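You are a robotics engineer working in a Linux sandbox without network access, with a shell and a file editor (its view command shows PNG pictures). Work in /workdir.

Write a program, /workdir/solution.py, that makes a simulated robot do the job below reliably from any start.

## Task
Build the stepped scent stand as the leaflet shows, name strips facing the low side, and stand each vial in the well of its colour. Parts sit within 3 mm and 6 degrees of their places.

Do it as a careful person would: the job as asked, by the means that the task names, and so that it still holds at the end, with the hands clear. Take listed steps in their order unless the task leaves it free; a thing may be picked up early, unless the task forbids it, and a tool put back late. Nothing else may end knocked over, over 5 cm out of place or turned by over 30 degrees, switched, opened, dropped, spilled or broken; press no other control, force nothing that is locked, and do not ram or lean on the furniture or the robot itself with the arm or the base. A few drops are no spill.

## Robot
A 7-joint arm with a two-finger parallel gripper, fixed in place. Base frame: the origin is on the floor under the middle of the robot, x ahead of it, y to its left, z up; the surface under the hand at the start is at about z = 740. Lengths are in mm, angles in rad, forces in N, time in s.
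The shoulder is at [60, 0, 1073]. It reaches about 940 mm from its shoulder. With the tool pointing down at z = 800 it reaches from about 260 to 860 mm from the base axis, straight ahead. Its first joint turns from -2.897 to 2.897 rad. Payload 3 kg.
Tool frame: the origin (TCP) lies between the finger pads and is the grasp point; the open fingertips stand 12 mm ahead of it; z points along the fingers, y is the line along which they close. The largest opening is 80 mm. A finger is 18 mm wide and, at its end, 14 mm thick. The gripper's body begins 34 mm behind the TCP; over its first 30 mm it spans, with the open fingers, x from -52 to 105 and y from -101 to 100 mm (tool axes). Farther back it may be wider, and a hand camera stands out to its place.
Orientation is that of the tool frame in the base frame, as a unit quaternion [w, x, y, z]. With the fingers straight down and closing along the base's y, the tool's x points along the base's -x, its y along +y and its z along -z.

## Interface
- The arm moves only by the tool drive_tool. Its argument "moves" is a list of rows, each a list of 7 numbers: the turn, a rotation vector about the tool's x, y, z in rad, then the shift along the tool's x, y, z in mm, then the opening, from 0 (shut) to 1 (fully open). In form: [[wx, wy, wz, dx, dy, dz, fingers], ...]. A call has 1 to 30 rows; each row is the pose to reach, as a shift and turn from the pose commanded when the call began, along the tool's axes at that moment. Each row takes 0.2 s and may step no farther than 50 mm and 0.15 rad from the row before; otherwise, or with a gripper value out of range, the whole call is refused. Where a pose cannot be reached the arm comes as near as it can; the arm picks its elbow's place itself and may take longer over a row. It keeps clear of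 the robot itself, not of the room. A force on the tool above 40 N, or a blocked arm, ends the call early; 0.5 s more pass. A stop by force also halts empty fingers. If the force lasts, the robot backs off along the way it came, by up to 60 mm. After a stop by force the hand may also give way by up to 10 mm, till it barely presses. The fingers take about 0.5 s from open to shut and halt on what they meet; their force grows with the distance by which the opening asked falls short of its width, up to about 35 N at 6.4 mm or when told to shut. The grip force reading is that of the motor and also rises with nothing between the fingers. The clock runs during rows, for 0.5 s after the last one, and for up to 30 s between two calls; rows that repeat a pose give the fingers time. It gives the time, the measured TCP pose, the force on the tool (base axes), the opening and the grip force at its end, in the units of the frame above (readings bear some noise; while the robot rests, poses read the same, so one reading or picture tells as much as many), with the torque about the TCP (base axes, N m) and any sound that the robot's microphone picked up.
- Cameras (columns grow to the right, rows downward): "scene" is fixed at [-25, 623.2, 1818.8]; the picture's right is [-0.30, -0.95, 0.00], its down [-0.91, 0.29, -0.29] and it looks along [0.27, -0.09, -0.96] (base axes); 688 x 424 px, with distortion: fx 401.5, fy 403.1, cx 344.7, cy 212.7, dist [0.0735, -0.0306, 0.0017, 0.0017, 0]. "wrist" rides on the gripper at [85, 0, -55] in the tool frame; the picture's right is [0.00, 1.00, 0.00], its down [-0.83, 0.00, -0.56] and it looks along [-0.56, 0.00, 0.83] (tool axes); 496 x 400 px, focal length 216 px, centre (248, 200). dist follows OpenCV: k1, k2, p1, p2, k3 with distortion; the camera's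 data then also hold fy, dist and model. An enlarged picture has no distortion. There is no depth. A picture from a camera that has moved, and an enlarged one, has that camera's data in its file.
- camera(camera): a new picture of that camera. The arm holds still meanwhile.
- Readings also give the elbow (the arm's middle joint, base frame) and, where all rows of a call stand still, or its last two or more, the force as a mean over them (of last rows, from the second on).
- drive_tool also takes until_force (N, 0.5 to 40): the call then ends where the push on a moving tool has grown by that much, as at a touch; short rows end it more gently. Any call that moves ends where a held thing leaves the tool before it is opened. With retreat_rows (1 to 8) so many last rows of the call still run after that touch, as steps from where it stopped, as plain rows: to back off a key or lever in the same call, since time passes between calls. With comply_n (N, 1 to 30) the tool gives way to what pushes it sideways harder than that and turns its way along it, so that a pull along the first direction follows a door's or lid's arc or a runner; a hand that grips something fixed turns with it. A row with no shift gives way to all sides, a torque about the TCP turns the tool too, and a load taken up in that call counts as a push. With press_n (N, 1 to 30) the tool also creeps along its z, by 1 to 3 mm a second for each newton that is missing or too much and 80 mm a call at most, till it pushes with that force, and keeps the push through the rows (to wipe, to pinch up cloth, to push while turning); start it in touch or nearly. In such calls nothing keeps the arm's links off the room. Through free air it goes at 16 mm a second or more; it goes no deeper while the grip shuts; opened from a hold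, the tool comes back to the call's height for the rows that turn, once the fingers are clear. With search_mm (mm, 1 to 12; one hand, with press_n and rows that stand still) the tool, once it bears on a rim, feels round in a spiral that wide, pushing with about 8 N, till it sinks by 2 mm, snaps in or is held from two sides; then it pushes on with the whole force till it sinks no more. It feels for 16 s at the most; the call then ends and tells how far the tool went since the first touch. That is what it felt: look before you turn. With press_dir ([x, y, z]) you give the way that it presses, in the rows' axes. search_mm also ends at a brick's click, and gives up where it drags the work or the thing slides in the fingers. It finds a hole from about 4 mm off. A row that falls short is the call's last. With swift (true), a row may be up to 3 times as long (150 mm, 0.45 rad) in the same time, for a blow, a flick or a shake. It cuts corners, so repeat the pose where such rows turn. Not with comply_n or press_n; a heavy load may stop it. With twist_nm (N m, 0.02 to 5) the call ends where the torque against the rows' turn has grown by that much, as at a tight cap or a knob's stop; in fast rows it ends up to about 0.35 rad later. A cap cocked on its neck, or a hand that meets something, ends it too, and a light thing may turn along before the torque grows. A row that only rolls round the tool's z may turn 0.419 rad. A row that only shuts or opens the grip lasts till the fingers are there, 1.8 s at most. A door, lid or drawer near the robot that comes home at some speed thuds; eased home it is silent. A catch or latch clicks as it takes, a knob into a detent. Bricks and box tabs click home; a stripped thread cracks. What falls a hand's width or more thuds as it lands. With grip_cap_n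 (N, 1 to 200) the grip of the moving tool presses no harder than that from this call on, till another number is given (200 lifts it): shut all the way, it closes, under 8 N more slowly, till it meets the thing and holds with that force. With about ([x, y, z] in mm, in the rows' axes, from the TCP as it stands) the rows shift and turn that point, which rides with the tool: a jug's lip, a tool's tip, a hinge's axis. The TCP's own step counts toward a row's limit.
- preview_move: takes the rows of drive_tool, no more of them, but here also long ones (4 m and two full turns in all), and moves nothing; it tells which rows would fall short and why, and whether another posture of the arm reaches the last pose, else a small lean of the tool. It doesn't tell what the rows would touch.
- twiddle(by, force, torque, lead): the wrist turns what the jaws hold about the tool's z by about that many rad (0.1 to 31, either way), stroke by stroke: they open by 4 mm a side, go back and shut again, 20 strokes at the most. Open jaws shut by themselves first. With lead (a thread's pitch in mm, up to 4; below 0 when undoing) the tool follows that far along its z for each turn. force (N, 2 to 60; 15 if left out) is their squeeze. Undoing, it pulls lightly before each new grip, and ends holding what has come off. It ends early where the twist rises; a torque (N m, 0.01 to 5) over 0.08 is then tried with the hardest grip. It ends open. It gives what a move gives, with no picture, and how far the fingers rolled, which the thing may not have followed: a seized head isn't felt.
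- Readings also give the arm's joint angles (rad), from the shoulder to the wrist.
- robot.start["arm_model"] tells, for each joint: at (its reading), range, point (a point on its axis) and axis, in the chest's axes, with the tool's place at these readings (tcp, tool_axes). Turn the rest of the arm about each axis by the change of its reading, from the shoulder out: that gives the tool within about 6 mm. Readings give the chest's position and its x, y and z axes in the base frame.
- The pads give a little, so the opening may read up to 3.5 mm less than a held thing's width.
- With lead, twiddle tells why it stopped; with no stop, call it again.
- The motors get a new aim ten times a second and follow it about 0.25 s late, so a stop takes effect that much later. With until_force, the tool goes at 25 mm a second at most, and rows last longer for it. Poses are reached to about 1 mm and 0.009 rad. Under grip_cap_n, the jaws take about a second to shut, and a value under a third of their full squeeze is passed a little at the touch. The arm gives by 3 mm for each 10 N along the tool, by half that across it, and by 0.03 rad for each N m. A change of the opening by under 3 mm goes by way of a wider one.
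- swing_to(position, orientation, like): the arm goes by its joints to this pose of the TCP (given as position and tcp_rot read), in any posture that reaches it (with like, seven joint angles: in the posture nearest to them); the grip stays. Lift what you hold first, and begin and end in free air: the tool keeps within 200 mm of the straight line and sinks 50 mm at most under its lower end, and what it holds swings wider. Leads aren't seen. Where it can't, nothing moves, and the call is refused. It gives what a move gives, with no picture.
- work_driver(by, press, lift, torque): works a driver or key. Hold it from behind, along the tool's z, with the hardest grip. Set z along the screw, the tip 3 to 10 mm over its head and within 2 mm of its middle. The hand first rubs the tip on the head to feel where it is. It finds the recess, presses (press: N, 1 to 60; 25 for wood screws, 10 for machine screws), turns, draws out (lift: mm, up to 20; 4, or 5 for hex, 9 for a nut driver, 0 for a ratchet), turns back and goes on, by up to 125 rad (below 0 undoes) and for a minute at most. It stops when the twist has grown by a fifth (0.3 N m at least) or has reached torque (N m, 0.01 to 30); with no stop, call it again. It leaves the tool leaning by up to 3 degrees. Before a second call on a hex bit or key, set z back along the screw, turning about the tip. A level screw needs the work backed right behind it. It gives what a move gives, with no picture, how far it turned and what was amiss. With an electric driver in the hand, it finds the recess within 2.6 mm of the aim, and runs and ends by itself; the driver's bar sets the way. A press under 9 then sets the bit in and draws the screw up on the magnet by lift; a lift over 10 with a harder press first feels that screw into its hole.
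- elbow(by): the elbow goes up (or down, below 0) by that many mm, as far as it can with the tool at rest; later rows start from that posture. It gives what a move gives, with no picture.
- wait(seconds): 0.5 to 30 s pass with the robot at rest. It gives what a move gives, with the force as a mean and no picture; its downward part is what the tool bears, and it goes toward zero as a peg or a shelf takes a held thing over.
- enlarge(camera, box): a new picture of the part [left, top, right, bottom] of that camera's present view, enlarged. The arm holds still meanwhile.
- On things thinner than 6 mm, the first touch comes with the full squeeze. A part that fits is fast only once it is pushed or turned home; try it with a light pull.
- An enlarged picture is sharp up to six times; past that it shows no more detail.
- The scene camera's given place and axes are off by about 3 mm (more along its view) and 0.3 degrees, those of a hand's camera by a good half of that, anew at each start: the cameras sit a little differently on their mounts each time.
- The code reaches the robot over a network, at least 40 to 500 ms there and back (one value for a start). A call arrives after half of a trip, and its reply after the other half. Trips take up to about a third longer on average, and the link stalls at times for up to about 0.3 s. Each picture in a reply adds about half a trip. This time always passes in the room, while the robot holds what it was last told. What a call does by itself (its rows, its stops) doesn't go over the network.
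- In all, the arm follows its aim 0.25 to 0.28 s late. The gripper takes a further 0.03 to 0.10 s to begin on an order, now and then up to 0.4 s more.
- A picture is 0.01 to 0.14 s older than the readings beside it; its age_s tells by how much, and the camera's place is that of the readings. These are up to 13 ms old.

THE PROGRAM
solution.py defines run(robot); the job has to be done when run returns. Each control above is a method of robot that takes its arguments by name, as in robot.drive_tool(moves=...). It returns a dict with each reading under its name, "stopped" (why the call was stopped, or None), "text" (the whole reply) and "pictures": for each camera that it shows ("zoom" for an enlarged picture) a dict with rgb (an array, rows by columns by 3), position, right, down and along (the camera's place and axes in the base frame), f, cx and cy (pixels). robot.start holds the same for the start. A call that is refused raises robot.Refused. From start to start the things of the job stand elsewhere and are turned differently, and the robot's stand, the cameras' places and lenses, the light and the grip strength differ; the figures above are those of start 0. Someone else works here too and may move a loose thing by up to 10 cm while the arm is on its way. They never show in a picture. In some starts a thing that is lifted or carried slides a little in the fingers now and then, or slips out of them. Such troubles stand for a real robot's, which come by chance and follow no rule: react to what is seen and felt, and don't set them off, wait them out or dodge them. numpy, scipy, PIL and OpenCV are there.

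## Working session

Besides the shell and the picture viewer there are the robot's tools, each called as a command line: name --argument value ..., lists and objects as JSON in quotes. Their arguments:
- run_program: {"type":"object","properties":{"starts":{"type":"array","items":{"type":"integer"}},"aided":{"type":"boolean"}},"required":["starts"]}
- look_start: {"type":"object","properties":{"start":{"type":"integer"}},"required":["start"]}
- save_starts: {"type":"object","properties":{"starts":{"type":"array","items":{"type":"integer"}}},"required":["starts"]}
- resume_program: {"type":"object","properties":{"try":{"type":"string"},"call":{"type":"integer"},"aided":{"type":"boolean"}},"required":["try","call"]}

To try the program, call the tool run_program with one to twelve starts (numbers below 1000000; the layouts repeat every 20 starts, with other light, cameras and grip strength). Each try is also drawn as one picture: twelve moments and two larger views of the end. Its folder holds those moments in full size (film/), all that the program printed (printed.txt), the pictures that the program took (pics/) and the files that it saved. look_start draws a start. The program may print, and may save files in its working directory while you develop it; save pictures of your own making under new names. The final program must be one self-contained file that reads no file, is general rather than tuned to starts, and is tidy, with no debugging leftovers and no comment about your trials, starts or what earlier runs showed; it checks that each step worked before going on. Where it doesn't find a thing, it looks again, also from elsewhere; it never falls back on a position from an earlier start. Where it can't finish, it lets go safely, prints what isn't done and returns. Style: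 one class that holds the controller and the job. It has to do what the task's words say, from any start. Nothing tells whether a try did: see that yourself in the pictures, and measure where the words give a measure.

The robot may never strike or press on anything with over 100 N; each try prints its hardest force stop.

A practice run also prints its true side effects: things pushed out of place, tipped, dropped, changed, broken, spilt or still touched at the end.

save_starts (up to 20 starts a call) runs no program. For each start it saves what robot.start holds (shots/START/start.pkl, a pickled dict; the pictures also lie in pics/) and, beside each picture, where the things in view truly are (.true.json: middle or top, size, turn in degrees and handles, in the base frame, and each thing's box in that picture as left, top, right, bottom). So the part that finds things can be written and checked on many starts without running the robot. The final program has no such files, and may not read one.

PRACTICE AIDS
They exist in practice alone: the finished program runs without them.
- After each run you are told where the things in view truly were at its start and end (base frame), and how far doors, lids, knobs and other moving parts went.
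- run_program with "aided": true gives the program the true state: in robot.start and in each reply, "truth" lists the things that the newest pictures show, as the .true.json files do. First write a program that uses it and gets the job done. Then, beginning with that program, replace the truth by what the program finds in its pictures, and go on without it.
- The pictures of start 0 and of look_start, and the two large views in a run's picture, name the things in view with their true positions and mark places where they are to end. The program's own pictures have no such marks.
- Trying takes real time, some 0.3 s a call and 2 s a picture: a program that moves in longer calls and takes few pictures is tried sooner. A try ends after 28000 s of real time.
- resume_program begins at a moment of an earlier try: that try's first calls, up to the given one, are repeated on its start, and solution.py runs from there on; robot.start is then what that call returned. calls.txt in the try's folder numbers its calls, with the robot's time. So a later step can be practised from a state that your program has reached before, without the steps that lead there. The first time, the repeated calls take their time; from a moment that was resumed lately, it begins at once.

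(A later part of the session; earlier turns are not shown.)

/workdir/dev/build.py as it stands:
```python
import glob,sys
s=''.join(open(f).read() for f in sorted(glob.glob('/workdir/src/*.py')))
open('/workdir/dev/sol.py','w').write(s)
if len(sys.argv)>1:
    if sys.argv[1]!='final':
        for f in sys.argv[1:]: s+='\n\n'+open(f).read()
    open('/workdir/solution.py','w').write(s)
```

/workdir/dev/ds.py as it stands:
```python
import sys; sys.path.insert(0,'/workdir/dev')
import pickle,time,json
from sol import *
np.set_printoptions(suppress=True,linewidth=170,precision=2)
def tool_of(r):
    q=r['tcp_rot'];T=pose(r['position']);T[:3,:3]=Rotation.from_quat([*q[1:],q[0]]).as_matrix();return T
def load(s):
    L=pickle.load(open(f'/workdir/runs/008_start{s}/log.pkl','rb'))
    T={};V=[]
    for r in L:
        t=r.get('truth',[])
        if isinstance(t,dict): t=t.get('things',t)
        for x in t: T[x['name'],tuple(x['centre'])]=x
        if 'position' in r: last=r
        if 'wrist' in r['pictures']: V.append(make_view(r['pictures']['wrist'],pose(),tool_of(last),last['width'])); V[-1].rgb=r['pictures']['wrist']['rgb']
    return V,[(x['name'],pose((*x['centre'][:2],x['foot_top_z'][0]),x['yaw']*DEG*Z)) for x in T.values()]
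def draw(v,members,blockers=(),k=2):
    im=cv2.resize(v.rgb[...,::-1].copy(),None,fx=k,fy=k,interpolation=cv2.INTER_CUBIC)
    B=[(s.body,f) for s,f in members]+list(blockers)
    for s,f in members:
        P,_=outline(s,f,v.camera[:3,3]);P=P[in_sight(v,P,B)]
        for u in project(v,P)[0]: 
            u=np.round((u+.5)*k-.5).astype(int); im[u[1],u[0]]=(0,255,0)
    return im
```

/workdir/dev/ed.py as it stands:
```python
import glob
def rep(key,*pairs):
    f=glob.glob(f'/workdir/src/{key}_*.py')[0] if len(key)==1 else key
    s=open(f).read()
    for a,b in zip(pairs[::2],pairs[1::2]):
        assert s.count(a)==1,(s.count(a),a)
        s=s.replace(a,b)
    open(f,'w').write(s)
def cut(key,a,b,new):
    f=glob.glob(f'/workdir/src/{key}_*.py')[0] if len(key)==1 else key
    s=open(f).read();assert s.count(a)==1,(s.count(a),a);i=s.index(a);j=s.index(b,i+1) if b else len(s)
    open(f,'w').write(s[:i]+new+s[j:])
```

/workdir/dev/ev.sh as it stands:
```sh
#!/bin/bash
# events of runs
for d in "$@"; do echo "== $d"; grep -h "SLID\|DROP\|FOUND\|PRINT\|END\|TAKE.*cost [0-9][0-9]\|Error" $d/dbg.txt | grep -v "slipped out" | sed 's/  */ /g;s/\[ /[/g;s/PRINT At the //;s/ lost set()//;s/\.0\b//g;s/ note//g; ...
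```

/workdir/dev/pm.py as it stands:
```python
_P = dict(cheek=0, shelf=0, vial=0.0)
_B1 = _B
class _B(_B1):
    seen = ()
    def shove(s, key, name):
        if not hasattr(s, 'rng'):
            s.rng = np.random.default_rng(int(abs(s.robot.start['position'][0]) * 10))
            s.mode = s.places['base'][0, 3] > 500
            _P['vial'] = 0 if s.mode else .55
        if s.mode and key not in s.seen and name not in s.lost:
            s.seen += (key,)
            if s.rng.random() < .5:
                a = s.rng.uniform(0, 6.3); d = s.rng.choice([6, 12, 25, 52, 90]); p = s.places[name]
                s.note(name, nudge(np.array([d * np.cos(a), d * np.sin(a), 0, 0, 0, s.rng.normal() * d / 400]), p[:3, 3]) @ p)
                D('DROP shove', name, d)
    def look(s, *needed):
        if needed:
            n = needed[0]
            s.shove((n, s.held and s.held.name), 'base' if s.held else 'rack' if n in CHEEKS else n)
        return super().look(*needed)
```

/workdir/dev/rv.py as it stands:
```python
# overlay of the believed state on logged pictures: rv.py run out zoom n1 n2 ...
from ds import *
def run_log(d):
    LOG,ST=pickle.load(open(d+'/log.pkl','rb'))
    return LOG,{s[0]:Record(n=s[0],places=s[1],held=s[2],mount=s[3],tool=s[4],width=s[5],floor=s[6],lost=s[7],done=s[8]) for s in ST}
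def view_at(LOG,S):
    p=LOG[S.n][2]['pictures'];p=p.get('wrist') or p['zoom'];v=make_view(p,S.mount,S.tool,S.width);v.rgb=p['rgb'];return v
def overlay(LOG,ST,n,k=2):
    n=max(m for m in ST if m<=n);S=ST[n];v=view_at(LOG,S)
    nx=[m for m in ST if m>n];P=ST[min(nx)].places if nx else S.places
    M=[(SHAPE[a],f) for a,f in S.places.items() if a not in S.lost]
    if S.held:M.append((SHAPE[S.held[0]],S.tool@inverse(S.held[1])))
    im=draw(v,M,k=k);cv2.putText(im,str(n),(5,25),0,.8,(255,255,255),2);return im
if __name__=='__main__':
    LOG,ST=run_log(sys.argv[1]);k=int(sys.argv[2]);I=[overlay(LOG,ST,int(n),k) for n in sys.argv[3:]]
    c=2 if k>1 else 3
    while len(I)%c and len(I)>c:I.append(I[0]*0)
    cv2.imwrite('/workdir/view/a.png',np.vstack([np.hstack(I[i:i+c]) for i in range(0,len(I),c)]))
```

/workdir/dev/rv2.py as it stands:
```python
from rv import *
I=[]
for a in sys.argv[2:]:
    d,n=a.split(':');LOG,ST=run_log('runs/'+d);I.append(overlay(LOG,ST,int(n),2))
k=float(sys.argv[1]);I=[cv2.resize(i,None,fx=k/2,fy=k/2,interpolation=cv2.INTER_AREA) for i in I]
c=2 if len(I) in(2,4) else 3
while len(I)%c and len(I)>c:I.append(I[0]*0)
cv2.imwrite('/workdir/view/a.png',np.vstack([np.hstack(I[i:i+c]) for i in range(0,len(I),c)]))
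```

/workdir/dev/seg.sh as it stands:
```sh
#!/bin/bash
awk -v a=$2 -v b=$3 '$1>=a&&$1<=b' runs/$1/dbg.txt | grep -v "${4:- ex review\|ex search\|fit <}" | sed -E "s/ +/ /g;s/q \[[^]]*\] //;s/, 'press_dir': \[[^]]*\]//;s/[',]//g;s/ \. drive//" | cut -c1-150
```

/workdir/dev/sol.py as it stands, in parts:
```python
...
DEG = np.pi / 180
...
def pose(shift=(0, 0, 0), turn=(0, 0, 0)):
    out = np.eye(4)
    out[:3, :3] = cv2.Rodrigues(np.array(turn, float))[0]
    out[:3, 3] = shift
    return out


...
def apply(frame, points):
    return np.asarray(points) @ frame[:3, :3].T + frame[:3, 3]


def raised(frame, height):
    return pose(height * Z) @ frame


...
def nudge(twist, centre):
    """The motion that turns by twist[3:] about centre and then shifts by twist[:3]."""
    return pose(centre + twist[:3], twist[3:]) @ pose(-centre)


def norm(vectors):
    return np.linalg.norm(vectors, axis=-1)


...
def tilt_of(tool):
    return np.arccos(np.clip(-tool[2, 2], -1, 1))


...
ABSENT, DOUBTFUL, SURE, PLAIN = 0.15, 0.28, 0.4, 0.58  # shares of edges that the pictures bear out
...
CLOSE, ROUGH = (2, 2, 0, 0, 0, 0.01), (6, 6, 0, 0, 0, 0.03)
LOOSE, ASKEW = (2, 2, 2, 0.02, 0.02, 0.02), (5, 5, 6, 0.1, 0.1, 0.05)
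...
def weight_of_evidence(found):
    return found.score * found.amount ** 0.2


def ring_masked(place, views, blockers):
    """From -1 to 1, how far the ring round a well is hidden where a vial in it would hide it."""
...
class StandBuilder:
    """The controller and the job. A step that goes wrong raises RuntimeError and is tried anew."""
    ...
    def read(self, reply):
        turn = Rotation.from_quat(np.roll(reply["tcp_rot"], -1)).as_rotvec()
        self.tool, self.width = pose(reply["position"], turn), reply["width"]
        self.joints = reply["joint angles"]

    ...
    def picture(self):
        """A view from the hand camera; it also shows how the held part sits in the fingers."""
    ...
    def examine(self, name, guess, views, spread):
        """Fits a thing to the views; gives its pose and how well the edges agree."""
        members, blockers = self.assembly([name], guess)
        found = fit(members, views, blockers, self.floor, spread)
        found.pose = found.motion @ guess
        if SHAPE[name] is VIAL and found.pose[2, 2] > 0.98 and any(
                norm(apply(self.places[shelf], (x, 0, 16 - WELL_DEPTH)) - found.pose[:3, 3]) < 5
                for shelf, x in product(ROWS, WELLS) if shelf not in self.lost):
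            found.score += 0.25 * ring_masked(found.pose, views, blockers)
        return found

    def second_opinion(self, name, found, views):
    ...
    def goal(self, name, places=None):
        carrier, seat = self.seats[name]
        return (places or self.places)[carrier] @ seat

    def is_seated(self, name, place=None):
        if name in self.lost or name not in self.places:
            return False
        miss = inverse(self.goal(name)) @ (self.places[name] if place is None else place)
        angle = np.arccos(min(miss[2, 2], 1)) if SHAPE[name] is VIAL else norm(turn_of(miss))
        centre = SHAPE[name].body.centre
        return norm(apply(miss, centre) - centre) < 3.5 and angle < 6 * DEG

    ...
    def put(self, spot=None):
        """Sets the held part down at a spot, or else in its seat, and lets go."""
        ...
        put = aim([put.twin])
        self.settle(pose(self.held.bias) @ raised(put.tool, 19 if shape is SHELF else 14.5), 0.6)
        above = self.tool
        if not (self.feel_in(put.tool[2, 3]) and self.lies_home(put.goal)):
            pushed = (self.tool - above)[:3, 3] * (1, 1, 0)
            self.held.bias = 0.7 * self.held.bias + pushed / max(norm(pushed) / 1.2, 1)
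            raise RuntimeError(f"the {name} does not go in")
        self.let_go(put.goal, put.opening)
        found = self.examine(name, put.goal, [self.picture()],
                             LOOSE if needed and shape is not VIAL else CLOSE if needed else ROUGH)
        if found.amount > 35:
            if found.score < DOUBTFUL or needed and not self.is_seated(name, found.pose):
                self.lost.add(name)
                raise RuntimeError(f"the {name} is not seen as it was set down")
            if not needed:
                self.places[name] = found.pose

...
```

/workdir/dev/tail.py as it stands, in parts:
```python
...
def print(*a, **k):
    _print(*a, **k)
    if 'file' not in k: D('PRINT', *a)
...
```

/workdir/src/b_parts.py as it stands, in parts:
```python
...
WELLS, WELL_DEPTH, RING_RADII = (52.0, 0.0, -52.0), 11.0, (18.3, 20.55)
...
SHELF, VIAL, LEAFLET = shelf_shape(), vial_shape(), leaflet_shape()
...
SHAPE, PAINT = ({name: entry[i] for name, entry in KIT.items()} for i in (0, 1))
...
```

```bash
cd /workdir/dev && PYTHONPATH=. python3 - <<'E'
from ed import *
rep('f','''        if SHAPE[name] is VIAL and found.pose[2, 2] > 0.98 and any(
                norm(apply(self.places[shelf], (x, 0, 16 - WELL_DEPTH)) - found.pose[:3, 3]) < 5
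                for shelf, x in product(ROWS, WELLS) if shelf not in self.lost):
            found.score += 0.25 * ring_masked(found.pose, views, blockers)
        return found
''','''        if SHAPE[name] is VIAL and self.is_in_well(found.pose):
            found.score += 0.25 * ring_masked(found.pose, views, blockers)
        return found

    def is_in_well(self, place):
        return place[2, 2] > 0.98 and any(
            norm((self.places[carrier] @ seat - place)[:3, 3]) < 5
            for carrier, seat in self.seats.values() if carrier in ROWS and carrier in self.places)
''','''        found = self.examine(name, put.goal, [self.picture()],
                             LOOSE if needed and shape is not VIAL else CLOSE if needed else ROUGH)
''','''        spread = (CLOSE if shape is VIAL else LOOSE) if needed else ROUGH
        found = self.examine(name, put.goal, [self.picture()], spread)
''')
E
cd /workdir; python3 dev/build.py; cat > dev/t23.py <<'E'
# post-put check replay
from rv import *
import re
R=[];N=[]
for d in sys.argv[1:]:
    LOG,ST=run_log(d)
    for n,name in re.findall(r'(\d+)\s+ex put (\w+ vial) \[\S+\s+\S+\s+(?:7[89]|8)',open(d+'/dbg.txt').read()):
        S=ST[int(n)];V=[view_at(LOG,S)]
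        B=StandBuilder(Record(start=LOG[0][2],Refused=KeyError));B.places,B.lost,B.done,B.floor=dict(S.places),set(S.lost),set(S.done),S.floor
        g=B.goal(name);f=B.examine(name,g,V,CLOSE);R.append((round(f.score,2),round(f.amount),round(norm((f.pose-g)[:3,3]),1),name,d[-3:]))
        sh=B.seats[name][0];B.places[sh]=raised(B.places[sh],-11);g=B.goal(name);f=B.examine(name,g,V,CLOSE)
        if norm((f.pose-g)[:3,3])<3.5:N.append((round(f.score,2),name))
print(len(R),*sorted(R)[:4],*sorted(R,key=lambda r:-r[2])[:4],sep='\n');print(len(N),sum(s>DOUBTFUL for s,_ in N),sorted(N)[-5:])
E
OMP_NUM_THREADS=1 python3 dev/t23.py runs/018_* runs/021_* runs/023_* | sed 's/np.float64//g'
```

```text
210
((0.42), 128, (1.3), 'black vial', '103')
((0.42), 129, (1.6), 'black vial', '109')
((0.44), 128, (0.1), 'black vial', '104')
((0.45), 51, (1.1), 'pink vial', 't79')
((0.52), 130, (2.0), 'red vial', '104')
((0.59), 131, (1.8), 'green vial', '116')
((0.48), 130, (1.7), 'black vial', 't68')
((0.42), 129, (1.6), 'black vial', '109')
188 69 [((0.5), 'blue vial'), ((0.53), 'yellow vial'), ((0.55), 'purple vial'), ((0.56), 'blue vial'), ((0.59), 'blue vial')]
```

```bash
cd /workdir; cat > dev/t23.py <<'E'
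# post-put check replay
from rv import *
import re
R=[];N={}
for d in sys.argv[1:]:
    LOG,ST=run_log(d);rng=np.random.default_rng(0)
    for n,name in re.findall(r'(\d+)\s+ex put (\w+ vial) \[\S+\s+\S+\s+(?:7[89]|8)',open(d+'/dbg.txt').read()):
        S=ST[int(n)];V=[view_at(LOG,S)]
        B=StandBuilder(Record(start=LOG[0][2],Refused=KeyError));B.places,B.lost,B.done,B.floor=dict(S.places),set(S.lost),set(S.done),S.floor
        g=B.goal(name);f=B.examine(name,g,V,CLOSE);l=B.examine(name,g,V,LOOSE)
        if not B.is_seated(name,l.pose):R.append((round(f.score,2),round(l.score,2),name,d[-3:]))
        sh=B.seats[name][0];p0=B.places[sh];a=rng.uniform(0,6.3)
        for k,m in (('up',pose(-8*Z)),('tilt',nudge(np.r_[0,0,-3,.25*np.cos(a),.25*np.sin(a),0],g[:3,3]+8*Z))):
            B.places[sh]=m@p0;g2=B.goal(name);f=B.examine(name,g2,V,CLOSE);l=B.examine(name,g2,V,LOOSE)
            ok=lambda f:f.score>DOUBTFUL and B.is_seated(name,f.pose)
            N.setdefault(k,[]).append((ok(f),ok(l),*[ok(l if weight_of_evidence(l)>t*weight_of_evidence(f) else f) for t in (1.15,1.3)]))
print(*R,sep='\n')
for k,e in N.items():print(k,len(e),np.sum(e,0))
E
OMP_NUM_THREADS=1 python3 dev/t23.py runs/018_* runs/021_* runs/023_* | sed 's/np.float64//g'
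```

```text
((0.59), (0.65), 'red vial', '109')
((0.45), (0.4), 'brown vial', '109')
up 210 [125 102 105 114]
tilt 210 [10 18 13 10]
```

```bash
cd /workdir; python3 dev/build.py dev/tail.py dev/chaos.py dev/pm.py; python3 -c "import ast;ast.parse(open('solution.py').read())"
```

```text
(no output)
```

run_program --starts '[75,68,70,109]' --aided true

```text
start 75: the program ran to its end; ended at 897 s after 492 calls; force stops 0; side effects: none; picture: runs/024_start75/film.png
truly, at the start (base frame, mm): slotted base middle [543.0, 382.0, 751.0], turned -52.0 degrees; stepped cheek middle [782.0, 265.0, 799.0], turned -49.0 degrees; stepped cheek middle [824.0, 217.0, 799.0], turned -49.0 degrees; base note shelf middle [398.0, 596.0, 748.0], turned 46.0 degrees; brown scent vial middle [755.0, 397.0, 772.0], turned -171.0 degrees; red scent vial middle [447.0, 264.0, 772.0], turned 179.0 degrees; black scent vial middle [755.0, 100.0, 772.0], turned -56.0 degrees; heart note shelf middle [289.0, 620.0, 748.0], turned 48.0 degrees; pink scent vial middle [625.0, 85.0, 772.0], turned 142.0 degrees; purple scent vial middle [801.0, 112.0, 772.0], turned -127.0 degrees; blue scent vial middle [587.0, 109.0, 772.0], turned 109.0 degrees; top note shelf middle [392.0, 486.0, 748.0], turned 47.0 degrees; yellow scent vial middle [716.0, 309.0, 772.0], turned 110.0 degrees; orange scent vial middle [556.0, 155.0, 772.0], turned 138.0 degrees; green scent vial middle [497.0, 201.0, 772.0], turned -103.0 degrees; votive middle [133.0, 713.0, 754.0], turned -45.0 degrees
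truly, at the end (base frame, mm): slotted base middle [543.0, 382.0, 751.0], turned -52.0 degrees; stepped cheek middle [487.0, 455.0, 805.0], turned -52.0 degrees; stepped cheek middle [600.0, 309.0, 805.0], turned -52.0 degrees; base note shelf middle [505.0, 351.0, 784.0], turned -52.0 degrees; brown scent vial middle [473.0, 393.0, 813.0], turned 166.0 degrees; red scent vial middle [505.0, 351.0, 813.0], turned 36.0 degrees; black scent vial middle [537.0, 311.0, 813.0], turned -20.0 degrees; heart note shelf middle [543.0, 381.0, 818.0], turned -52.0 degrees; pink scent vial middle [511.0, 422.0, 847.0], turned -11.0 degrees; purple scent vial middle [543.0, 381.0, 847.0], turned 75.0 degrees; blue scent vial middle [575.0, 340.0, 847.0], turned -46.0 degrees; top note shelf middle [584.0, 413.0, 852.0], turned -52.0 degrees; yellow scent vial middle [552.0, 454.0, 881.0], turned -42.0 degrees; orange scent vial middle [584.0, 413.0, 881.0], turned 163.0 degrees; green scent vial middle [616.0, 372.0, 881.0], turned -95.0 degrees; leaflet middle [767.0, 614.0, 873.0], turned -53.0 degrees

start 68: the program ran to its end; ended at 416 s after 192 calls; force stops 0; side effects: none; picture: runs/024_start68/film.png
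truly, at the start (base frame, mm): slotted base middle [577.0, 390.0, 751.0], turned 53.0 degrees; stepped cheek middle [749.0, 270.0, 799.0], turned -31.0 degrees; stepped cheek middle [804.0, 237.0, 799.0], turned -31.0 degrees; base note shelf middle [358.0, 547.0, 748.0], turned 54.0 degrees; brown scent vial middle [525.0, 206.0, 772.0], turned 86.0 degrees; red scent vial middle [668.0, -28.0, 772.0], turned 103.0 degrees; black scent vial middle [338.0, 303.0, 772.0], turned -93.0 degrees; heart note shelf middle [240.0, 662.0, 748.0], turned -146.0 degrees; pink scent vial middle [450.0, 290.0, 772.0], turned -169.0 degrees; purple scent vial middle [694.0, 14.0, 772.0], turned -22.0 degrees; blue scent vial middle [392.0, 282.0, 772.0], turned 145.0 degrees; top note shelf middle [441.0, 507.0, 748.0], turned 49.0 degrees; yellow scent vial middle [443.0, 234.0, 772.0], turned 44.0 degrees; orange scent vial middle [615.0, 174.0, 772.0], turned -60.0 degrees; green scent vial middle [346.0, 395.0, 772.0], turned -113.0 degrees
truly, at the end (base frame, mm): slotted base middle [577.0, 390.0, 751.0], turned 53.0 degrees; stepped cheek middle [522.0, 316.0, 805.0], turned 53.0 degrees; stepped cheek middle [632.0, 464.0, 805.0], turned 53.0 degrees; base note shelf middle [617.0, 361.0, 784.0], turned 53.0 degrees; brown scent vial middle [525.0, 206.0, 772.0], turned 86.0 degrees; red scent vial middle [668.0, -28.0, 772.0], turned 103.0 degrees; black scent vial middle [338.0, 303.0, 772.0], turned -93.0 degrees; heart note shelf middle [577.0, 390.0, 818.0], turned 53.0 degrees; pink scent vial middle [450.0, 290.0, 772.0], turned -169.0 degrees; purple scent vial middle [694.0, 14.0, 772.0], turned -22.0 degrees; blue scent vial middle [392.0, 282.0, 772.0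], turned 145.0 degrees; top note shelf middle [523.0, 399.0, 828.0], turned 53.0 degrees; yellow scent vial middle [443.0, 234.0, 772.0], turned 44.0 degrees; orange scent vial middle [615.0, 174.0, 772.0], turned -60.0 degrees; green scent vial middle [346.0, 395.0, 772.0], turned -113.0 degrees; cheek rack middle [777.0, 253.0, 749.0], turned -31.0 degrees

start 70: the program ran to its end; ended at 1015 s after 582 calls; force stops 0; side effects: none; picture: runs/024_start70/film.png
truly, at the start (base frame, mm): slotted base middle [324.0, 427.0, 751.0], turned 120.0 degrees; stepped cheek middle [590.0, 416.0, 799.0], turned -43.0 degrees; stepped cheek middle [637.0, 372.0, 799.0], turned -43.0 degrees; base note shelf middle [212.0, 690.0, 748.0], turned 48.0 degrees; brown scent vial middle [588.0, 163.0, 772.0], turned 34.0 degrees; red scent vial middle [542.0, 617.0, 772.0], turned 144.0 degrees; black scent vial middle [423.0, 267.0, 772.0], turned 172.0 degrees; heart note shelf middle [205.0, 830.0, 748.0], turned -138.0 degrees; pink scent vial middle [462.0, 609.0, 772.0], turned -43.0 degrees; purple scent vial middle [521.0, 442.0, 772.0], turned -36.0 degrees; blue scent vial middle [553.0, 203.0, 772.0], turned 107.0 degrees; top note shelf middle [251.0, 619.0, 748.0], turned 48.0 degrees; yellow scent vial middle [711.0, 352.0, 772.0], turned -95.0 degrees; orange scent vial middle [425.0, 201.0, 772.0], turned 156.0 degrees; green scent vial middle [507.0, 332.0, 772.0], turned 115.0 degrees
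truly, at the end (base frame, mm): slotted base middle [324.0, 427.0, 751.0], turned 120.0 degrees; stepped cheek middle [371.0, 348.0, 805.0], turned 120.0 degrees; stepped cheek middle [277.0, 507.0, 805.0], turned 120.0 degrees; base note shelf middle [366.0, 453.0, 784.0], turned 120.0 degrees; brown scent vial middle [392.0, 408.0, 813.0], turned 66.0 degrees; red scent vial middle [366.0, 453.0, 813.0], turned 106.0 degrees; black scent vial middle [339.0, 497.0, 813.0], turned -156.0 degrees; heart note shelf middle [324.0, 428.0, 818.0], turned 120.0 degrees; pink scent vial middle [350.0, 383.0, 847.0], turned 152.0 degrees; purple scent vial middle [324.0, 428.0, 847.0], turned -67.0 degrees; blue scent vial middle [298.0, 473.0, 847.0], turned 125.0 degrees; top note shelf middle [281.0, 403.0, 852.0], turned 121.0 degrees; yellow scent vial middle [307.0, 358.0, 881.0], turned -65.0 degrees; orange scent vial middle [281.0, 403.0, 881.0], turned -46.0 degrees; green scent vial middle [255.0, 447.0, 881.0], turned 145.0 degrees; cheek rack middle [613.0, 394.0, 749.0], turned -43.0 degrees

start 109: the program ran to its end; ended at 607 s after 393 calls; force stops 5, the hardest at 43 N; side effects: none; picture: runs/024_start109/film.png
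truly, at the start (base frame, mm): slotted base middle [710.0, 393.0, 751.0], turned 44.0 degrees; stepped cheek middle [799.0, 270.0, 799.0], turned -35.0 degrees; stepped cheek middle [852.0, 233.0, 799.0], turned -35.0 degrees; base note shelf middle [481.0, 561.0, 748.0], turned 57.0 degrees; brown scent vial middle [703.0, 129.0, 772.0], turned -171.0 degrees; red scent vial middle [843.0, 78.0, 772.0], turned -59.0 degrees; black scent vial middle [633.0, 143.0, 772.0], turned 120.0 degrees; heart note shelf middle [395.0, 679.0, 748.0], turned -112.0 degrees; pink scent vial middle [575.0, 188.0, 772.0], turned 10.0 degrees; purple scent vial middle [922.0, 163.0, 772.0], turned 116.0 degrees; blue scent vial middle [716.0, 60.0, 772.0], turned 37.0 degrees; top note shelf middle [573.0, 504.0, 748.0], turned -136.0 degrees; yellow scent vial middle [542.0, 347.0, 772.0], turned 164.0 degrees; orange scent vial middle [767.0, 103.0, 772.0], turned -4.0 degrees; green scent vial middle [584.0, 245.0, 772.0], turned 23.0 degrees
truly, at the end (base frame, mm): slotted base middle [711.0, 392.0, 751.0], turned 44.0 degrees; stepped cheek middle [645.0, 328.0, 805.0], turned -136.0 degrees; stepped cheek middle [777.0, 456.0, 805.0], turned -136.0 degrees; base note shelf middle [676.0, 428.0, 784.0], turned -136.0 degrees; brown scent vial middle [703.0, 129.0, 772.0], turned -171.0 degrees; red scent vial middle [843.0, 78.0, 772.0], turned -59.0 degrees; black scent vial middle [633.0, 142.0, 772.0], turned 120.0 degrees; heart note shelf middle [711.0, 392.0, 818.0], turned -136.0 degrees; pink scent vial middle [575.0, 188.0, 772.0], turned 10.0 degrees; purple scent vial middle [922.0, 163.0, 772.0], turned 116.0 degrees; blue scent vial middle [716.0, 60.0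, 772.0], turned 37.0 degrees; top note shelf middle [746.0, 356.0, 852.0], turned -135.0 degrees; yellow scent vial middle [542.0, 347.0, 772.0], turned 164.0 degrees; orange scent vial middle [624.0, 165.0, 751.0], turned -92.0 degrees; green scent vial middle [709.0, 320.0, 881.0], turned 22.0 degrees; cheek rack middle [825.0, 251.0, 749.0], turned -35.0 degrees
```

```bash
cd /workdir; cp dev/keep/run023.py solution.py; dev/ev.sh runs/024_*
```

```text
== runs/024_start109
26 DROP shove top shelf 6
76 TAKE second cheek cost 14.5 [1. 50. 89.8] tilt 20 20 open 74
91 DROP shove base 6
106 DROP shove rack 12
146 DROP shove base 52
147 base shelf: not seen where it was: base.
155 FOUND ['base' [711 392 739] [-0 0 1]] 4s
179 DROP shove base 90
180 heart shelf: not seen where it was: base.
187 FOUND ['base' [711 392 739] [0 -0 1]] 5s
216 top shelf: the fingers missed the top shelf.
233 FOUND ['top shelf' [483 369 739] [0 -0 1]] 9s
291 DROP shove orange vial 25
305 orange vial: the hand has no room to set the orange vial down.
319 orange vial: the orange vial does not go in.
393 PRINT Not done: yellow vial blue vial purple vial pink vial black vial red vial brown vial.
393 END real 591 cpu 101
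== runs/024_start68
24 DROP shove rack 52
25 second cheek: not seen where it was: first cheek second cheek.
32 FOUND ['second cheek' [804 237 744] [0 -0 1] 'first cheek' [749 270 744] [0 -0 1]] 17s
45 DROP shove base 25
57 DROP shove rack 90
58 first cheek: not seen where it was: first cheek.
65 FOUND ['first cheek' [749 270 744] [0 0 1]] 10s
78 DROP shove base 90
79 first cheek: not seen where it was: base.
86 FOUND ['base' [577 391 740] [0 -0 1]] 3s
111 DROP shove base 52
112 base shelf: not seen where it was: base.
119 FOUND ['base' [578 392 740] [-0 -0 1]] 4s
148 DROP shove base 12
151 SLID 0.80 227 [0.5 -0.1 -0.5] [-0. -3.3 0.1]
160 DROP shove top shelf 52
161 top shelf: not seen where it was: top shelf.
168 FOUND ['top shelf' [441 507 740] [0 -0 1]] 8s
188 SLID 0.33 153 [-7.9 -0.1 -0.9] [-0. 23.1 -0.1]
188 top shelf: the top shelf does not go in.
188 top shelf: the hand has no room to set the top shelf down.
188 top shelf: there is no room to set the top shelf down.
192 PRINT Not done: top shelf green vial orange vial yellow vial blue vial purple vial pink vial black vial red vial brown vial.
192 END real 405 cpu 98
== runs/024_start70
104 FOUND ['base shelf' [215 690 740] [-0 -0 1]] 9s
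138 heart shelf: not seen where it was: heart shelf.
146 FOUND ['heart shelf' [249 782 740] [-0 0 1]] 8s
229 DROP orange vial [306.4 382.1 899.3]
236 FOUND ['orange vial' [449 297 751] [-1 -0 -0]] 8s
236 TAKE orange vial cost 20.8 [-4.6 0. 55.5] tilt 30 60 open 45
279 DROP yellow vial [663.6 367.9 898.5]
289 FOUND ['yellow vial' [710 354 740] [0 0 1]] 8s
351 DROP purple vial [323.7 429.1 904.4]
358 FOUND ['purple vial' [342 435 826] [-0 -0.01 1]] 9s
393 DROP pink vial [368. 411.6 902.6]
400 FOUND ['pink vial' [406 459 777] [0.9 -0.14 -0.41]] 9s
424 TAKE pink vial cost 17.7 [-4.6 0. 55.5] tilt 30 60 open 45
491 DROP red vial [436.5 505.6 871.3]
500 FOUND ['red vial' [459 515 751] [-1 0 -0]] 8s
523 TAKE red vial cost 16.5 [-4.6 0. 55.5] tilt 30 60 open 45
582 PRINT The stand is built and filled.
582 END real 843 cpu 168
== runs/024_start75
28 DROP shove rack 90
29 second cheek: not seen where it was: rack.
36 FOUND ['rack' [803 241 740] [-0 0 1]] 1s
50 DROP shove base 6
63 DROP shove rack 6
116 DROP shove heart shelf 52
117 heart shelf: not seen where it was: heart shelf.
128 FOUND ['heart shelf' [289 621 740] [-0 -0 1]] 9s
165 DROP shove base 12
195 DROP shove base 52
196 green vial: not seen where it was: base.
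202 FOUND ['base' [544 382 740] [-0 -0 1]] 7s
221 DROP shove orange vial 12
249 DROP shove yellow vial 25
303 DROP shove purple vial 52
304 purple vial: not seen where it was: purple vial.
312 FOUND ['purple vial' [802 112 740] [0 -0 1]] 7s
341 DROP shove pink vial 6
356 DROP shove base 25
357 pink vial: not seen where it was: base.
365 FOUND ['base' [544 382 740] [-0 0 1]] 7s
380 DROP shove black vial 6
430 DROP shove brown vial 52
431 brown vial: not seen where it was: brown vial.
438 FOUND ['brown vial' [755 397 740] [0 -0 1]] 8s
451 brown vial: not seen where it was: base.
492 PRINT The stand is built and filled.
492 END real 741 cpu 119
```

```bash
cd /workdir; dev/seg.sh 024_start68 168 192 " ex " | cut -c1-140; grep "ex review base \[" runs/024_start68/dbg.txt | tail -3; python3 dev/rv2.py 1.3 024_start68:179 024_start68:181 024_start68:188
```

```text
168 FOUND [(top note shelf [441.0 507.0 740.0] [0.0 -0.0 1.0])] lost set() 8s
168 TAKE top note shelf cost 0.0 [ 0. 0. 14.] tilt 0 0 open 68
169 11 [441.4 507.1 843.9] F [0.7 -0.6 0.1] w 67.6 t 370.5 
171 7 [440.9 507.6 790.5] F [-0.7 0.3 0.6] w 67.6 t 373.3 
172 1 [441.0 506.7 788.2] F [0.5 -0.3 -0.2] w 67.6 t 374.3 
173 1 [442.0 507.0 786.0] F [0.1 -0.1 0.9] w 67.6 t 375.3 
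173 settled 3 [0.5 0.2 0.3] [ 0. -0.1 -0.1]
175 1 [442.0 507.2 779.4] F [0.1 -0.2 -0.1] w 67.6 t 376.9 
176 1 [441.5 506.5 777.9] F [0.7 0.1 -0.2] w 67.6 t 378.1 
176 settled 2 [-0.1 -0.4 0.2] [ 0. -0.1 0. ]
177 9 {until_force: 5} [441.1 506.1 753.8] F [0.0 -0.4 0.0] w 67.6 t 380.7 
177 lowered None over 0.1 [ -0.4 -0.4 -24.1] [-0. -0. 0.4]
179 2 [441.1 506.2 754.0] F [-1.0 -1.0 1.4] w 43.8 t 382.6 
180 12 [441.4 506.8 864.0] F [0.6 -0.4 -2.1] w 43.8 t 385.9 
180 PUT top note shelf seat
181 9 [537.3 419.7 918.9] F [-0.6 0.3 0.3] w 43.8 t 388.6 
181 DROP shove base 25
182 fit <hand> 0.76 246 [ 0.3 0. -0.2] [-0. -0.1 0.3]
183 8 {until_force: 6} [505.9 378.8 883.6] F [-0.5 0.2 -0.9] w 43.8 t 393.9 
184 fit <hand> 0.79 246 [-0. -0.1 0. ] [-0. -0.1 0. ]
185 1 [506.0 378.7 879.0] F [0.1 0.7 -1.2] w 43.8 t 396.8 
186 1 [505.5 378.7 876.6] F [-0.7 -0.4 -0.4] w 43.8 t 397.8 
186 settled 2 [-0.1 0. -0.2] [ 0. -0.2 0.4]
187 12 {until_force: 8 comply_n: 1.5} [505.8 378.8 855.2] F [0.4 -0.4 3.2] w 43.9 t 401.0 
187 lowered None over 2.4 [ 0.3 0.1 -21.4] [-1. 1.3 -0.3]
188 SLID 0.33 153 [-7.9 -0.1 -0.9] [-0. 23.1 -0.1]
188 PRINT At the top note shelf: the top note shelf does not go in.
188 PUT top note shelf seat
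188 PRINT At the top note shelf: the hand has no room to set the top note shelf down.
188 PUT top note shelf seat
188 PRINT At the top note shelf: the hand has no room to set the top note shelf down.
188 PRINT At the top note shelf: there is no room to set the top note shelf down.
188 PUT top note shelf seat
188 PRINT At the top note shelf: the hand has no room to set the top note shelf down.
188 PUT top note shelf seat
188 PRINT At the top note shelf: the hand has no room to set the top note shelf down.
188 PUT top note shelf seat
188 PRINT At the top note shelf: the hand has no room to set the top note shelf down.
188 PRINT At the top note shelf: there is no room to set the top note shelf down.
188 PUT top note shelf seat
188 PRINT At the top note shelf: the hand has no room to set the top note shelf down.
188 PUT top note shelf seat
188 PRINT At the top note shelf: the hand has no room to set the top note shelf down.
188 PUT top note shelf seat
188 PRINT At the top note shelf: the hand has no room to set the top note shelf down.
189 22 {until_force: 4} [506.5 377.9 855.3] F [0.5 0.0 1.8] w 43.9 t 408.5 stopped in row 3: the force on the tool changed by as much as was
189 lowered None over 115.6 [ 0.7 -0.9 0.1] [-0.1 -0.1 0. ]
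190 2 [505.2 378.3 855.4] F [1.1 0.6 0.2] w 55.8 t 410.0 
191 9 [504.4 378.9 905.4] F [0.6 0.4 0.3] w 55.8 t 412.6 
192 10 [505.3 378.0 970.4] F [-0.3 0.6 -0.2] w 55.8 t 415.4 
192 PRINT Not done: top note shelf green vial orange vial yellow vial blue vial purple vial pink vial black vial red vial brown vial.
192 END real 405 cpu 98
174   ex review base [577.5 390.3 739.7] 0.54 29 paint 0.67/0 [-0.3 -0.4 -0. ] [-0. -0. -0.]
182   ex review base [573.2 363.6 739.7] 0.06 320 paint 0.00/0 [-0.2 -2.5 -0. ] [0. 0. 0.]
184   ex review base [546.2 349.3 739.7] 0.48 315 paint 0.00/0 [ 0.4 -0.   0. ] [ 0.  0. -0.]
```

View /workdir/view/a.png

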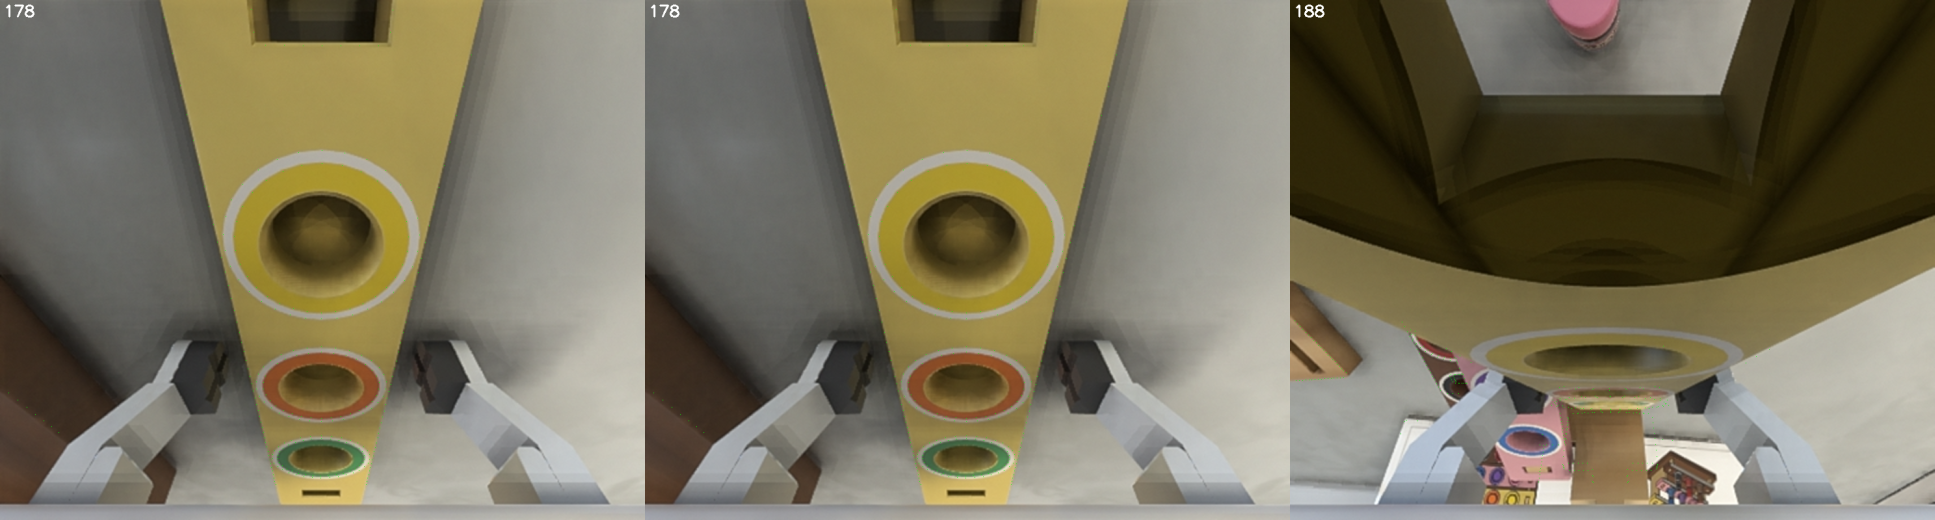

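```bash
cd /workdir; dev/seg.sh 024_start109 204 216 " ex review [^t]\|genexpr" | cut -c1-130 | tail -13; echo; dev/seg.sh 024_start109 289 335 " ex review [^o]\|genexpr\|settled" | grep -v "^[0-9]* 1 \[" | cut -c1-150 | uniq | head -50; grep PRINT runs/024_start109/dbg.txt | tail -14 | cut -c1-90
```

```text
208 1 [466.9 355.5 786.2] F [0.2 0.1 0.0] w 67.7 t 345.7 
208 settled 3 [-0. -0. 0.7] [-0.1 0.1 0.3]
209 ex review top note shelf [482. 368.5 739.5] 0.78 310 paint 1.00/0 [ 0. -0.2 0. ] [-0. 0. -0.]
210 1 [466.8 356.2 780.4] F [1.2 0.5 -0.4] w 67.7 t 346.6 
211 1 [465.7 355.2 777.9] F [-1.1 -0.1 -0.3] w 67.7 t 347.4 
212 1 [466.6 355.7 777.9] F [0.6 1.1 0.7] w 67.7 t 348.1 
212 settled 3 [-0.4 0.3 0.4] [ 0. -0. -0.2]
213 9 {until_force: 5} [467.2 355.3 752.6] F [-0.3 0.2 0.0] w 67.7 t 350.5 
213 lowered None over -0.9 [ 0.6 -0.4 -25.3] [-0.1 0.1 0. ]
214 ex review top note shelf [481.8 368.3 739.5] 0.72 277 paint 1.00/0 [-0.2 -0.2 0. ] [-0. 0. 0.]
215 2 [466.7 355.0 752.6] F [0.3 -0.5 0.6] w 53.5 t 351.4 stopped in row 1: the force on the tool passed its limit at 40 N (the re
216 2 [466.8 355.1 752.6] F [-0.3 -0.9 0.2] w 68.1 t 352.4 
216 PRINT At the top note shelf: the fingers missed the top note shelf.

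289 ex put green vial [709.9 320.1 848.5] 0.63 125 paint 0.95/0 [ 1.1 0.3 -0. ] [-0. -0. 0.]
289 TAKE orange vial cost 0.0 [ 0. 0. 57.] tilt 0 0 open 45
290 4 [709.8 319.9 950.5] F [0.0 0.3 0.1] w 32.7 t 464.0 
291 13 [768.0 104.3 845.7] F [0.3 0.2 0.3] w 44.6 t 467.2 
291 DROP shove orange vial 25
292 ex review orange vial [783.8 82.9 739.5] 0.17 123 paint 0.00/0 [-1.2 -1.2 0. ] [-0. -0. -0.]
293 4 [767.2 102.7 833.3] F [-0.1 0.5 1.1] w 44.6 t 468.8 
297 ex review orange vial [766.9 102.8 739.5] 0.68 126 paint 0.85/0 [-0.4 0.1 0. ] [-0. 0. 0.]
300 8 {until_force: 5} [767.8 102.6 794.3] F [0.0 -0.3 -0.6] w 44.6 t 475.0 
300 lowered None over -2.2 [ 0.6 0.2 -26. ] [0. 0. 0.]
301 ex review orange vial [767.3 102.7 739.5] 0.65 132 paint 0.40/0 [ 0.4 -0. 0. ] [-0. 0. -0.]
302 2 [767.9 102.7 794.6] F [0.3 0.0 0.7] w 20.8 t 476.4 
303 12 [768.1 103.3 906.2] F [-0.3 0.6 0.3] w 20.8 t 479.3 
303 PUT orange vial seat
304 12 [745.9 355.8 955.1] F [-0.2 0.6 -1.0] w 20.8 t 482.3 
304 DROP shove base 52
305 fit <hand> 0.63 86 [ 0.3 0.1 -0.1] [-0. 0.6 0. ]
305 PRINT At the orange vial: the hand has no room to set the orange vial down.
305 PUT orange vial seat
305 PRINT At the orange vial: the hand has no room to set the orange vial down.
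305 PUT orange vial seat
305 PRINT At the orange vial: the hand has no room to set the orange vial down.
305 PUT orange vial [609.8 286.7 739.5]
306 9 [746.1 357.3 1005.0] F [0.4 0.1 -0.5] w 20.8 t 485.8 
307 11 [610.6 285.3 902.1] F [-0.5 -0.8 -0.1] w 20.8 t 488.6 
308 fit <hand> 0.68 85 [-0.3 -0.1 -0.5] [0. 0.2 0. ]
309 9 {until_force: 6} [609.8 287.5 820.5] F [-0.2 -0.2 -0.4] w 20.7 t 493.5 
310 fit <hand> 0.70 85 [ 0.8 0. -0.2] [-0. -0.2 0. ]
311 2 [610.1 287.7 814.1] F [0.5 -0.8 1.4] w 20.7 t 495.2 
318 12 {until_force: 8 comply_n: 1.5} [613.9 288.9 812.5] F [-1.3 0.6 5.5] w 20.7 t 501.6 stopped in row 5: the force on the tool changed by as much a
318 lowered None over 23.7 [1.7 0.4 0. ] [ 0.4 -1. 0. ]
319 8 {press_n: 8 comply_n: 1.5} [614.4 289.4 812.2] F [-1.7 -0.4 7.4] w 20.7 t 503.8 
319 PRINT At the orange vial: the orange vial does not go in.
319 PUT orange vial seat
319 PRINT At the orange vial: the hand has no room to set the orange vial down.
319 PUT orange vial seat
319 PRINT At the orange vial: the hand has no room to set the orange vial down.
319 PUT orange vial [609.8 286.7 739.5]
320 11 [612.9 288.2 899.7] F [-0.1 0.1 -0.4] w 20.7 t 506.7 
321 4 [611.2 287.9 902.3] F [-0.5 -0.6 -0.3] w 20.7 t 508.1 
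322 fit <hand> 0.71 84 [-0.1 -0. 0.4] [ 0. 0.1 -0. ]
323 9 {until_force: 6} [610.5 287.3 820.1] F [-1.2 0.6 0.2] w 20.7 t 513.0 
324 fit <hand> 0.71 85 [ 0.3 0.2 -0.8] [-0. -0.2 0. ]
325 2 [612.4 288.8 814.1] F [-0.1 -1.6 2.6] w 20.7 t 514.7 
332 13 {until_force: 8 comply_n: 1.5} [615.2 289.4 812.7] F [-3.1 0.0 3.8] w 20.7 t 520.6 stopped in row 4: the force on the tool passed its limit at 
332 lowered None over 24.2 [1.6 0.9 0.2] [ 0.1 -0.8 -0. ]
333 8 {press_n: 8 comply_n: 1.5} [616.3 289.9 812.4] F [-1.1 0.1 7.6] w 20.7 t 522.7 
333 PRINT At the orange vial: the orange vial does not go in.
333 PUT orange vial seat
333 PRINT At the orange vial: the hand has no room to set the orange vial down.
216 PRINT At the top note shelf: the fingers missed the top note shelf.
305 PRINT At the orange vial: the hand has no room to set the orange vial down.
305 PRINT At the orange vial: the hand has no room to set the orange vial down.
305 PRINT At the orange vial: the hand has no room to set the orange vial down.
319 PRINT At the orange vial: the orange vial does not go in.
319 PRINT At the orange vial: the hand has no room to set the orange vial down.
319 PRINT At the orange vial: the hand has no room to set the orange vial down.
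333 PRINT At the orange vial: the orange vial does not go in.
333 PRINT At the orange vial: the hand has no room to set the orange vial down.
333 PRINT At the orange vial: the hand has no room to set the orange vial down.
347 PRINT At the orange vial: the orange vial does not go in.
347 PRINT At the orange vial: the hand has no room to set the orange vial down.
347 PRINT At the orange vial: the hand has no room to set the orange vial down.
393 PRINT Not done: yellow vial, blue vial, purple vial, pink vial, black vial, red vial, 
```

```bash
cd /workdir; grep "^305 " runs/024_start109/dbg.txt | sed 's/  */ /g' | cut -c1-90 | head -14; grep "^182 " runs/024_start68/dbg.txt | sed 's/  */ /g' | cut -c1-90 | head -10; python3 - <<'E'
import sys;sys.path.insert(0,'dev')
from rv import *
LOG,ST=run_log('runs/024_start109');print(LOG[215][2]['stopped'], tilt_of(ST[214].tool)/DEG)
E
python3 dev/rv2.py 1.3 024_start109:214; grep -h "^[0-9]* *\. drive 2  .* w 4[34]\.[0-9] " runs/02[134]_*/dbg.txt | grep -o "7[45][0-9]\.[0-9]\] F" | sort | head -8 | tr '\n' ' '
```

```text
305 fit <hand> 0.63 86 [ 0.3 0.1 -0.1] [-0. 0.6 0. ]
305 ex review base [748.8 428.5 739.5] 0.39 845 paint 0.00/0 [-0.8 1.4 0. ] [0. 0. 1.1]
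305 ex review rack [811.5 261.3 739.5] 0.59 136 paint 0.75/0 [ 0.8 -0.3 -0. ] [ 0. -0. -0.
305 ex review base note shelf [713.8 463.9 775.5] 0.38 271 paint 0.58/0 [-1.6 0.2 0. ] [ 0
305 ex review heart note shelf [749.1 428.3 809.5] 0.42 313 paint 0.39/0 [-0.5 1.2 0. ] [0
305 ex review top note shelf [783.8 392.5 843.5] 0.45 167 paint 0.50/0 [0.2 1.9 0. ] [-0. 
305 ex <genexpr> top note shelf [783.9 392.6 843.5] 0.44 163 paint 0.50/0 [-12. 0.1 0. ] [
305 ex <genexpr> top note shelf [783.8 392.7 843.5] 0.44 158 paint 0.50/0 [ -3.7 -11.2 0. 
305 ex <genexpr> top note shelf [793.1 402.1 843.5] 0.26 115 paint 0.80/0 [18.9 2.6 0. ] [
305 ex <genexpr> top note shelf [783.7 392.5 843.5] 0.43 157 paint 0.50/0 [9.5 7.1 0. ] [-
305 ex <genexpr> top note shelf [783.7 392.7 843.5] 0.43 150 paint 0.50/0 [-3.8 11.6 0. ] 
305 ex review green vial [744.7 355.5 848.5] 0.28 52 paint 0.00/0 [-1.6 -1. 0. ] [-0. 0. 0
305 PRINT At the orange vial: the hand has no room to set the orange vial down.
305 PUT orange vial seat
182 fit <hand> 0.76 246 [ 0.3 0. -0.2] [-0. -0.1 0.3]
182 ex review base [573.2 363.6 739.7] 0.06 320 paint 0.00/0 [-0.2 -2.5 -0. ] [0. 0. 0.]
182 ex <genexpr> base [562.3 371.7 739.7] 0.29 237 paint 0.00/0 [-22.9 8.1 -0. ] [ 0. 0. -
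182 ex <genexpr> base [568.9 380.5 739.7] 0.33 266 paint 0.00/0 [-8. 5.5 -0. ] [ 0. 0. -1.
182 ex <genexpr> base [568.9 380.5 739.7] 0.32 271 paint 0.00/0 [ 5.4 9.9 -0. ] [ 0. 0. -1
182 ex <genexpr> base [545.8 349.3 739.7] 0.62 236 paint 0.00/0 [-17.8 -7.2 -0. ] [ 0. 0. 
182 ex <genexpr> base [583.8 355.9 739.7] 0.17 354 paint 0.00/0 [ 6.9 3.7 -0. ] [-0. 0. -1
182 ex review base note shelf [585.7 319.5 775.7] 0.61 186 paint 0.25/0 [-0.1 0. 0. ] [0. 
182 ex review heart note shelf [546.1 349.4 809.7] 0.65 52 paint 0.00/0 [0.3 0.1 0. ] [ 0.
stopped in row 1: the force on the tool passed its limit at 40 N (the readings are from after the stop); the commanded pose is now the measured one 0.16201883995575436
752.4] F 752.5] F 752.6] F 752.7] F 752.8] F 752.9] F 752.9] F 752.9] F 
```

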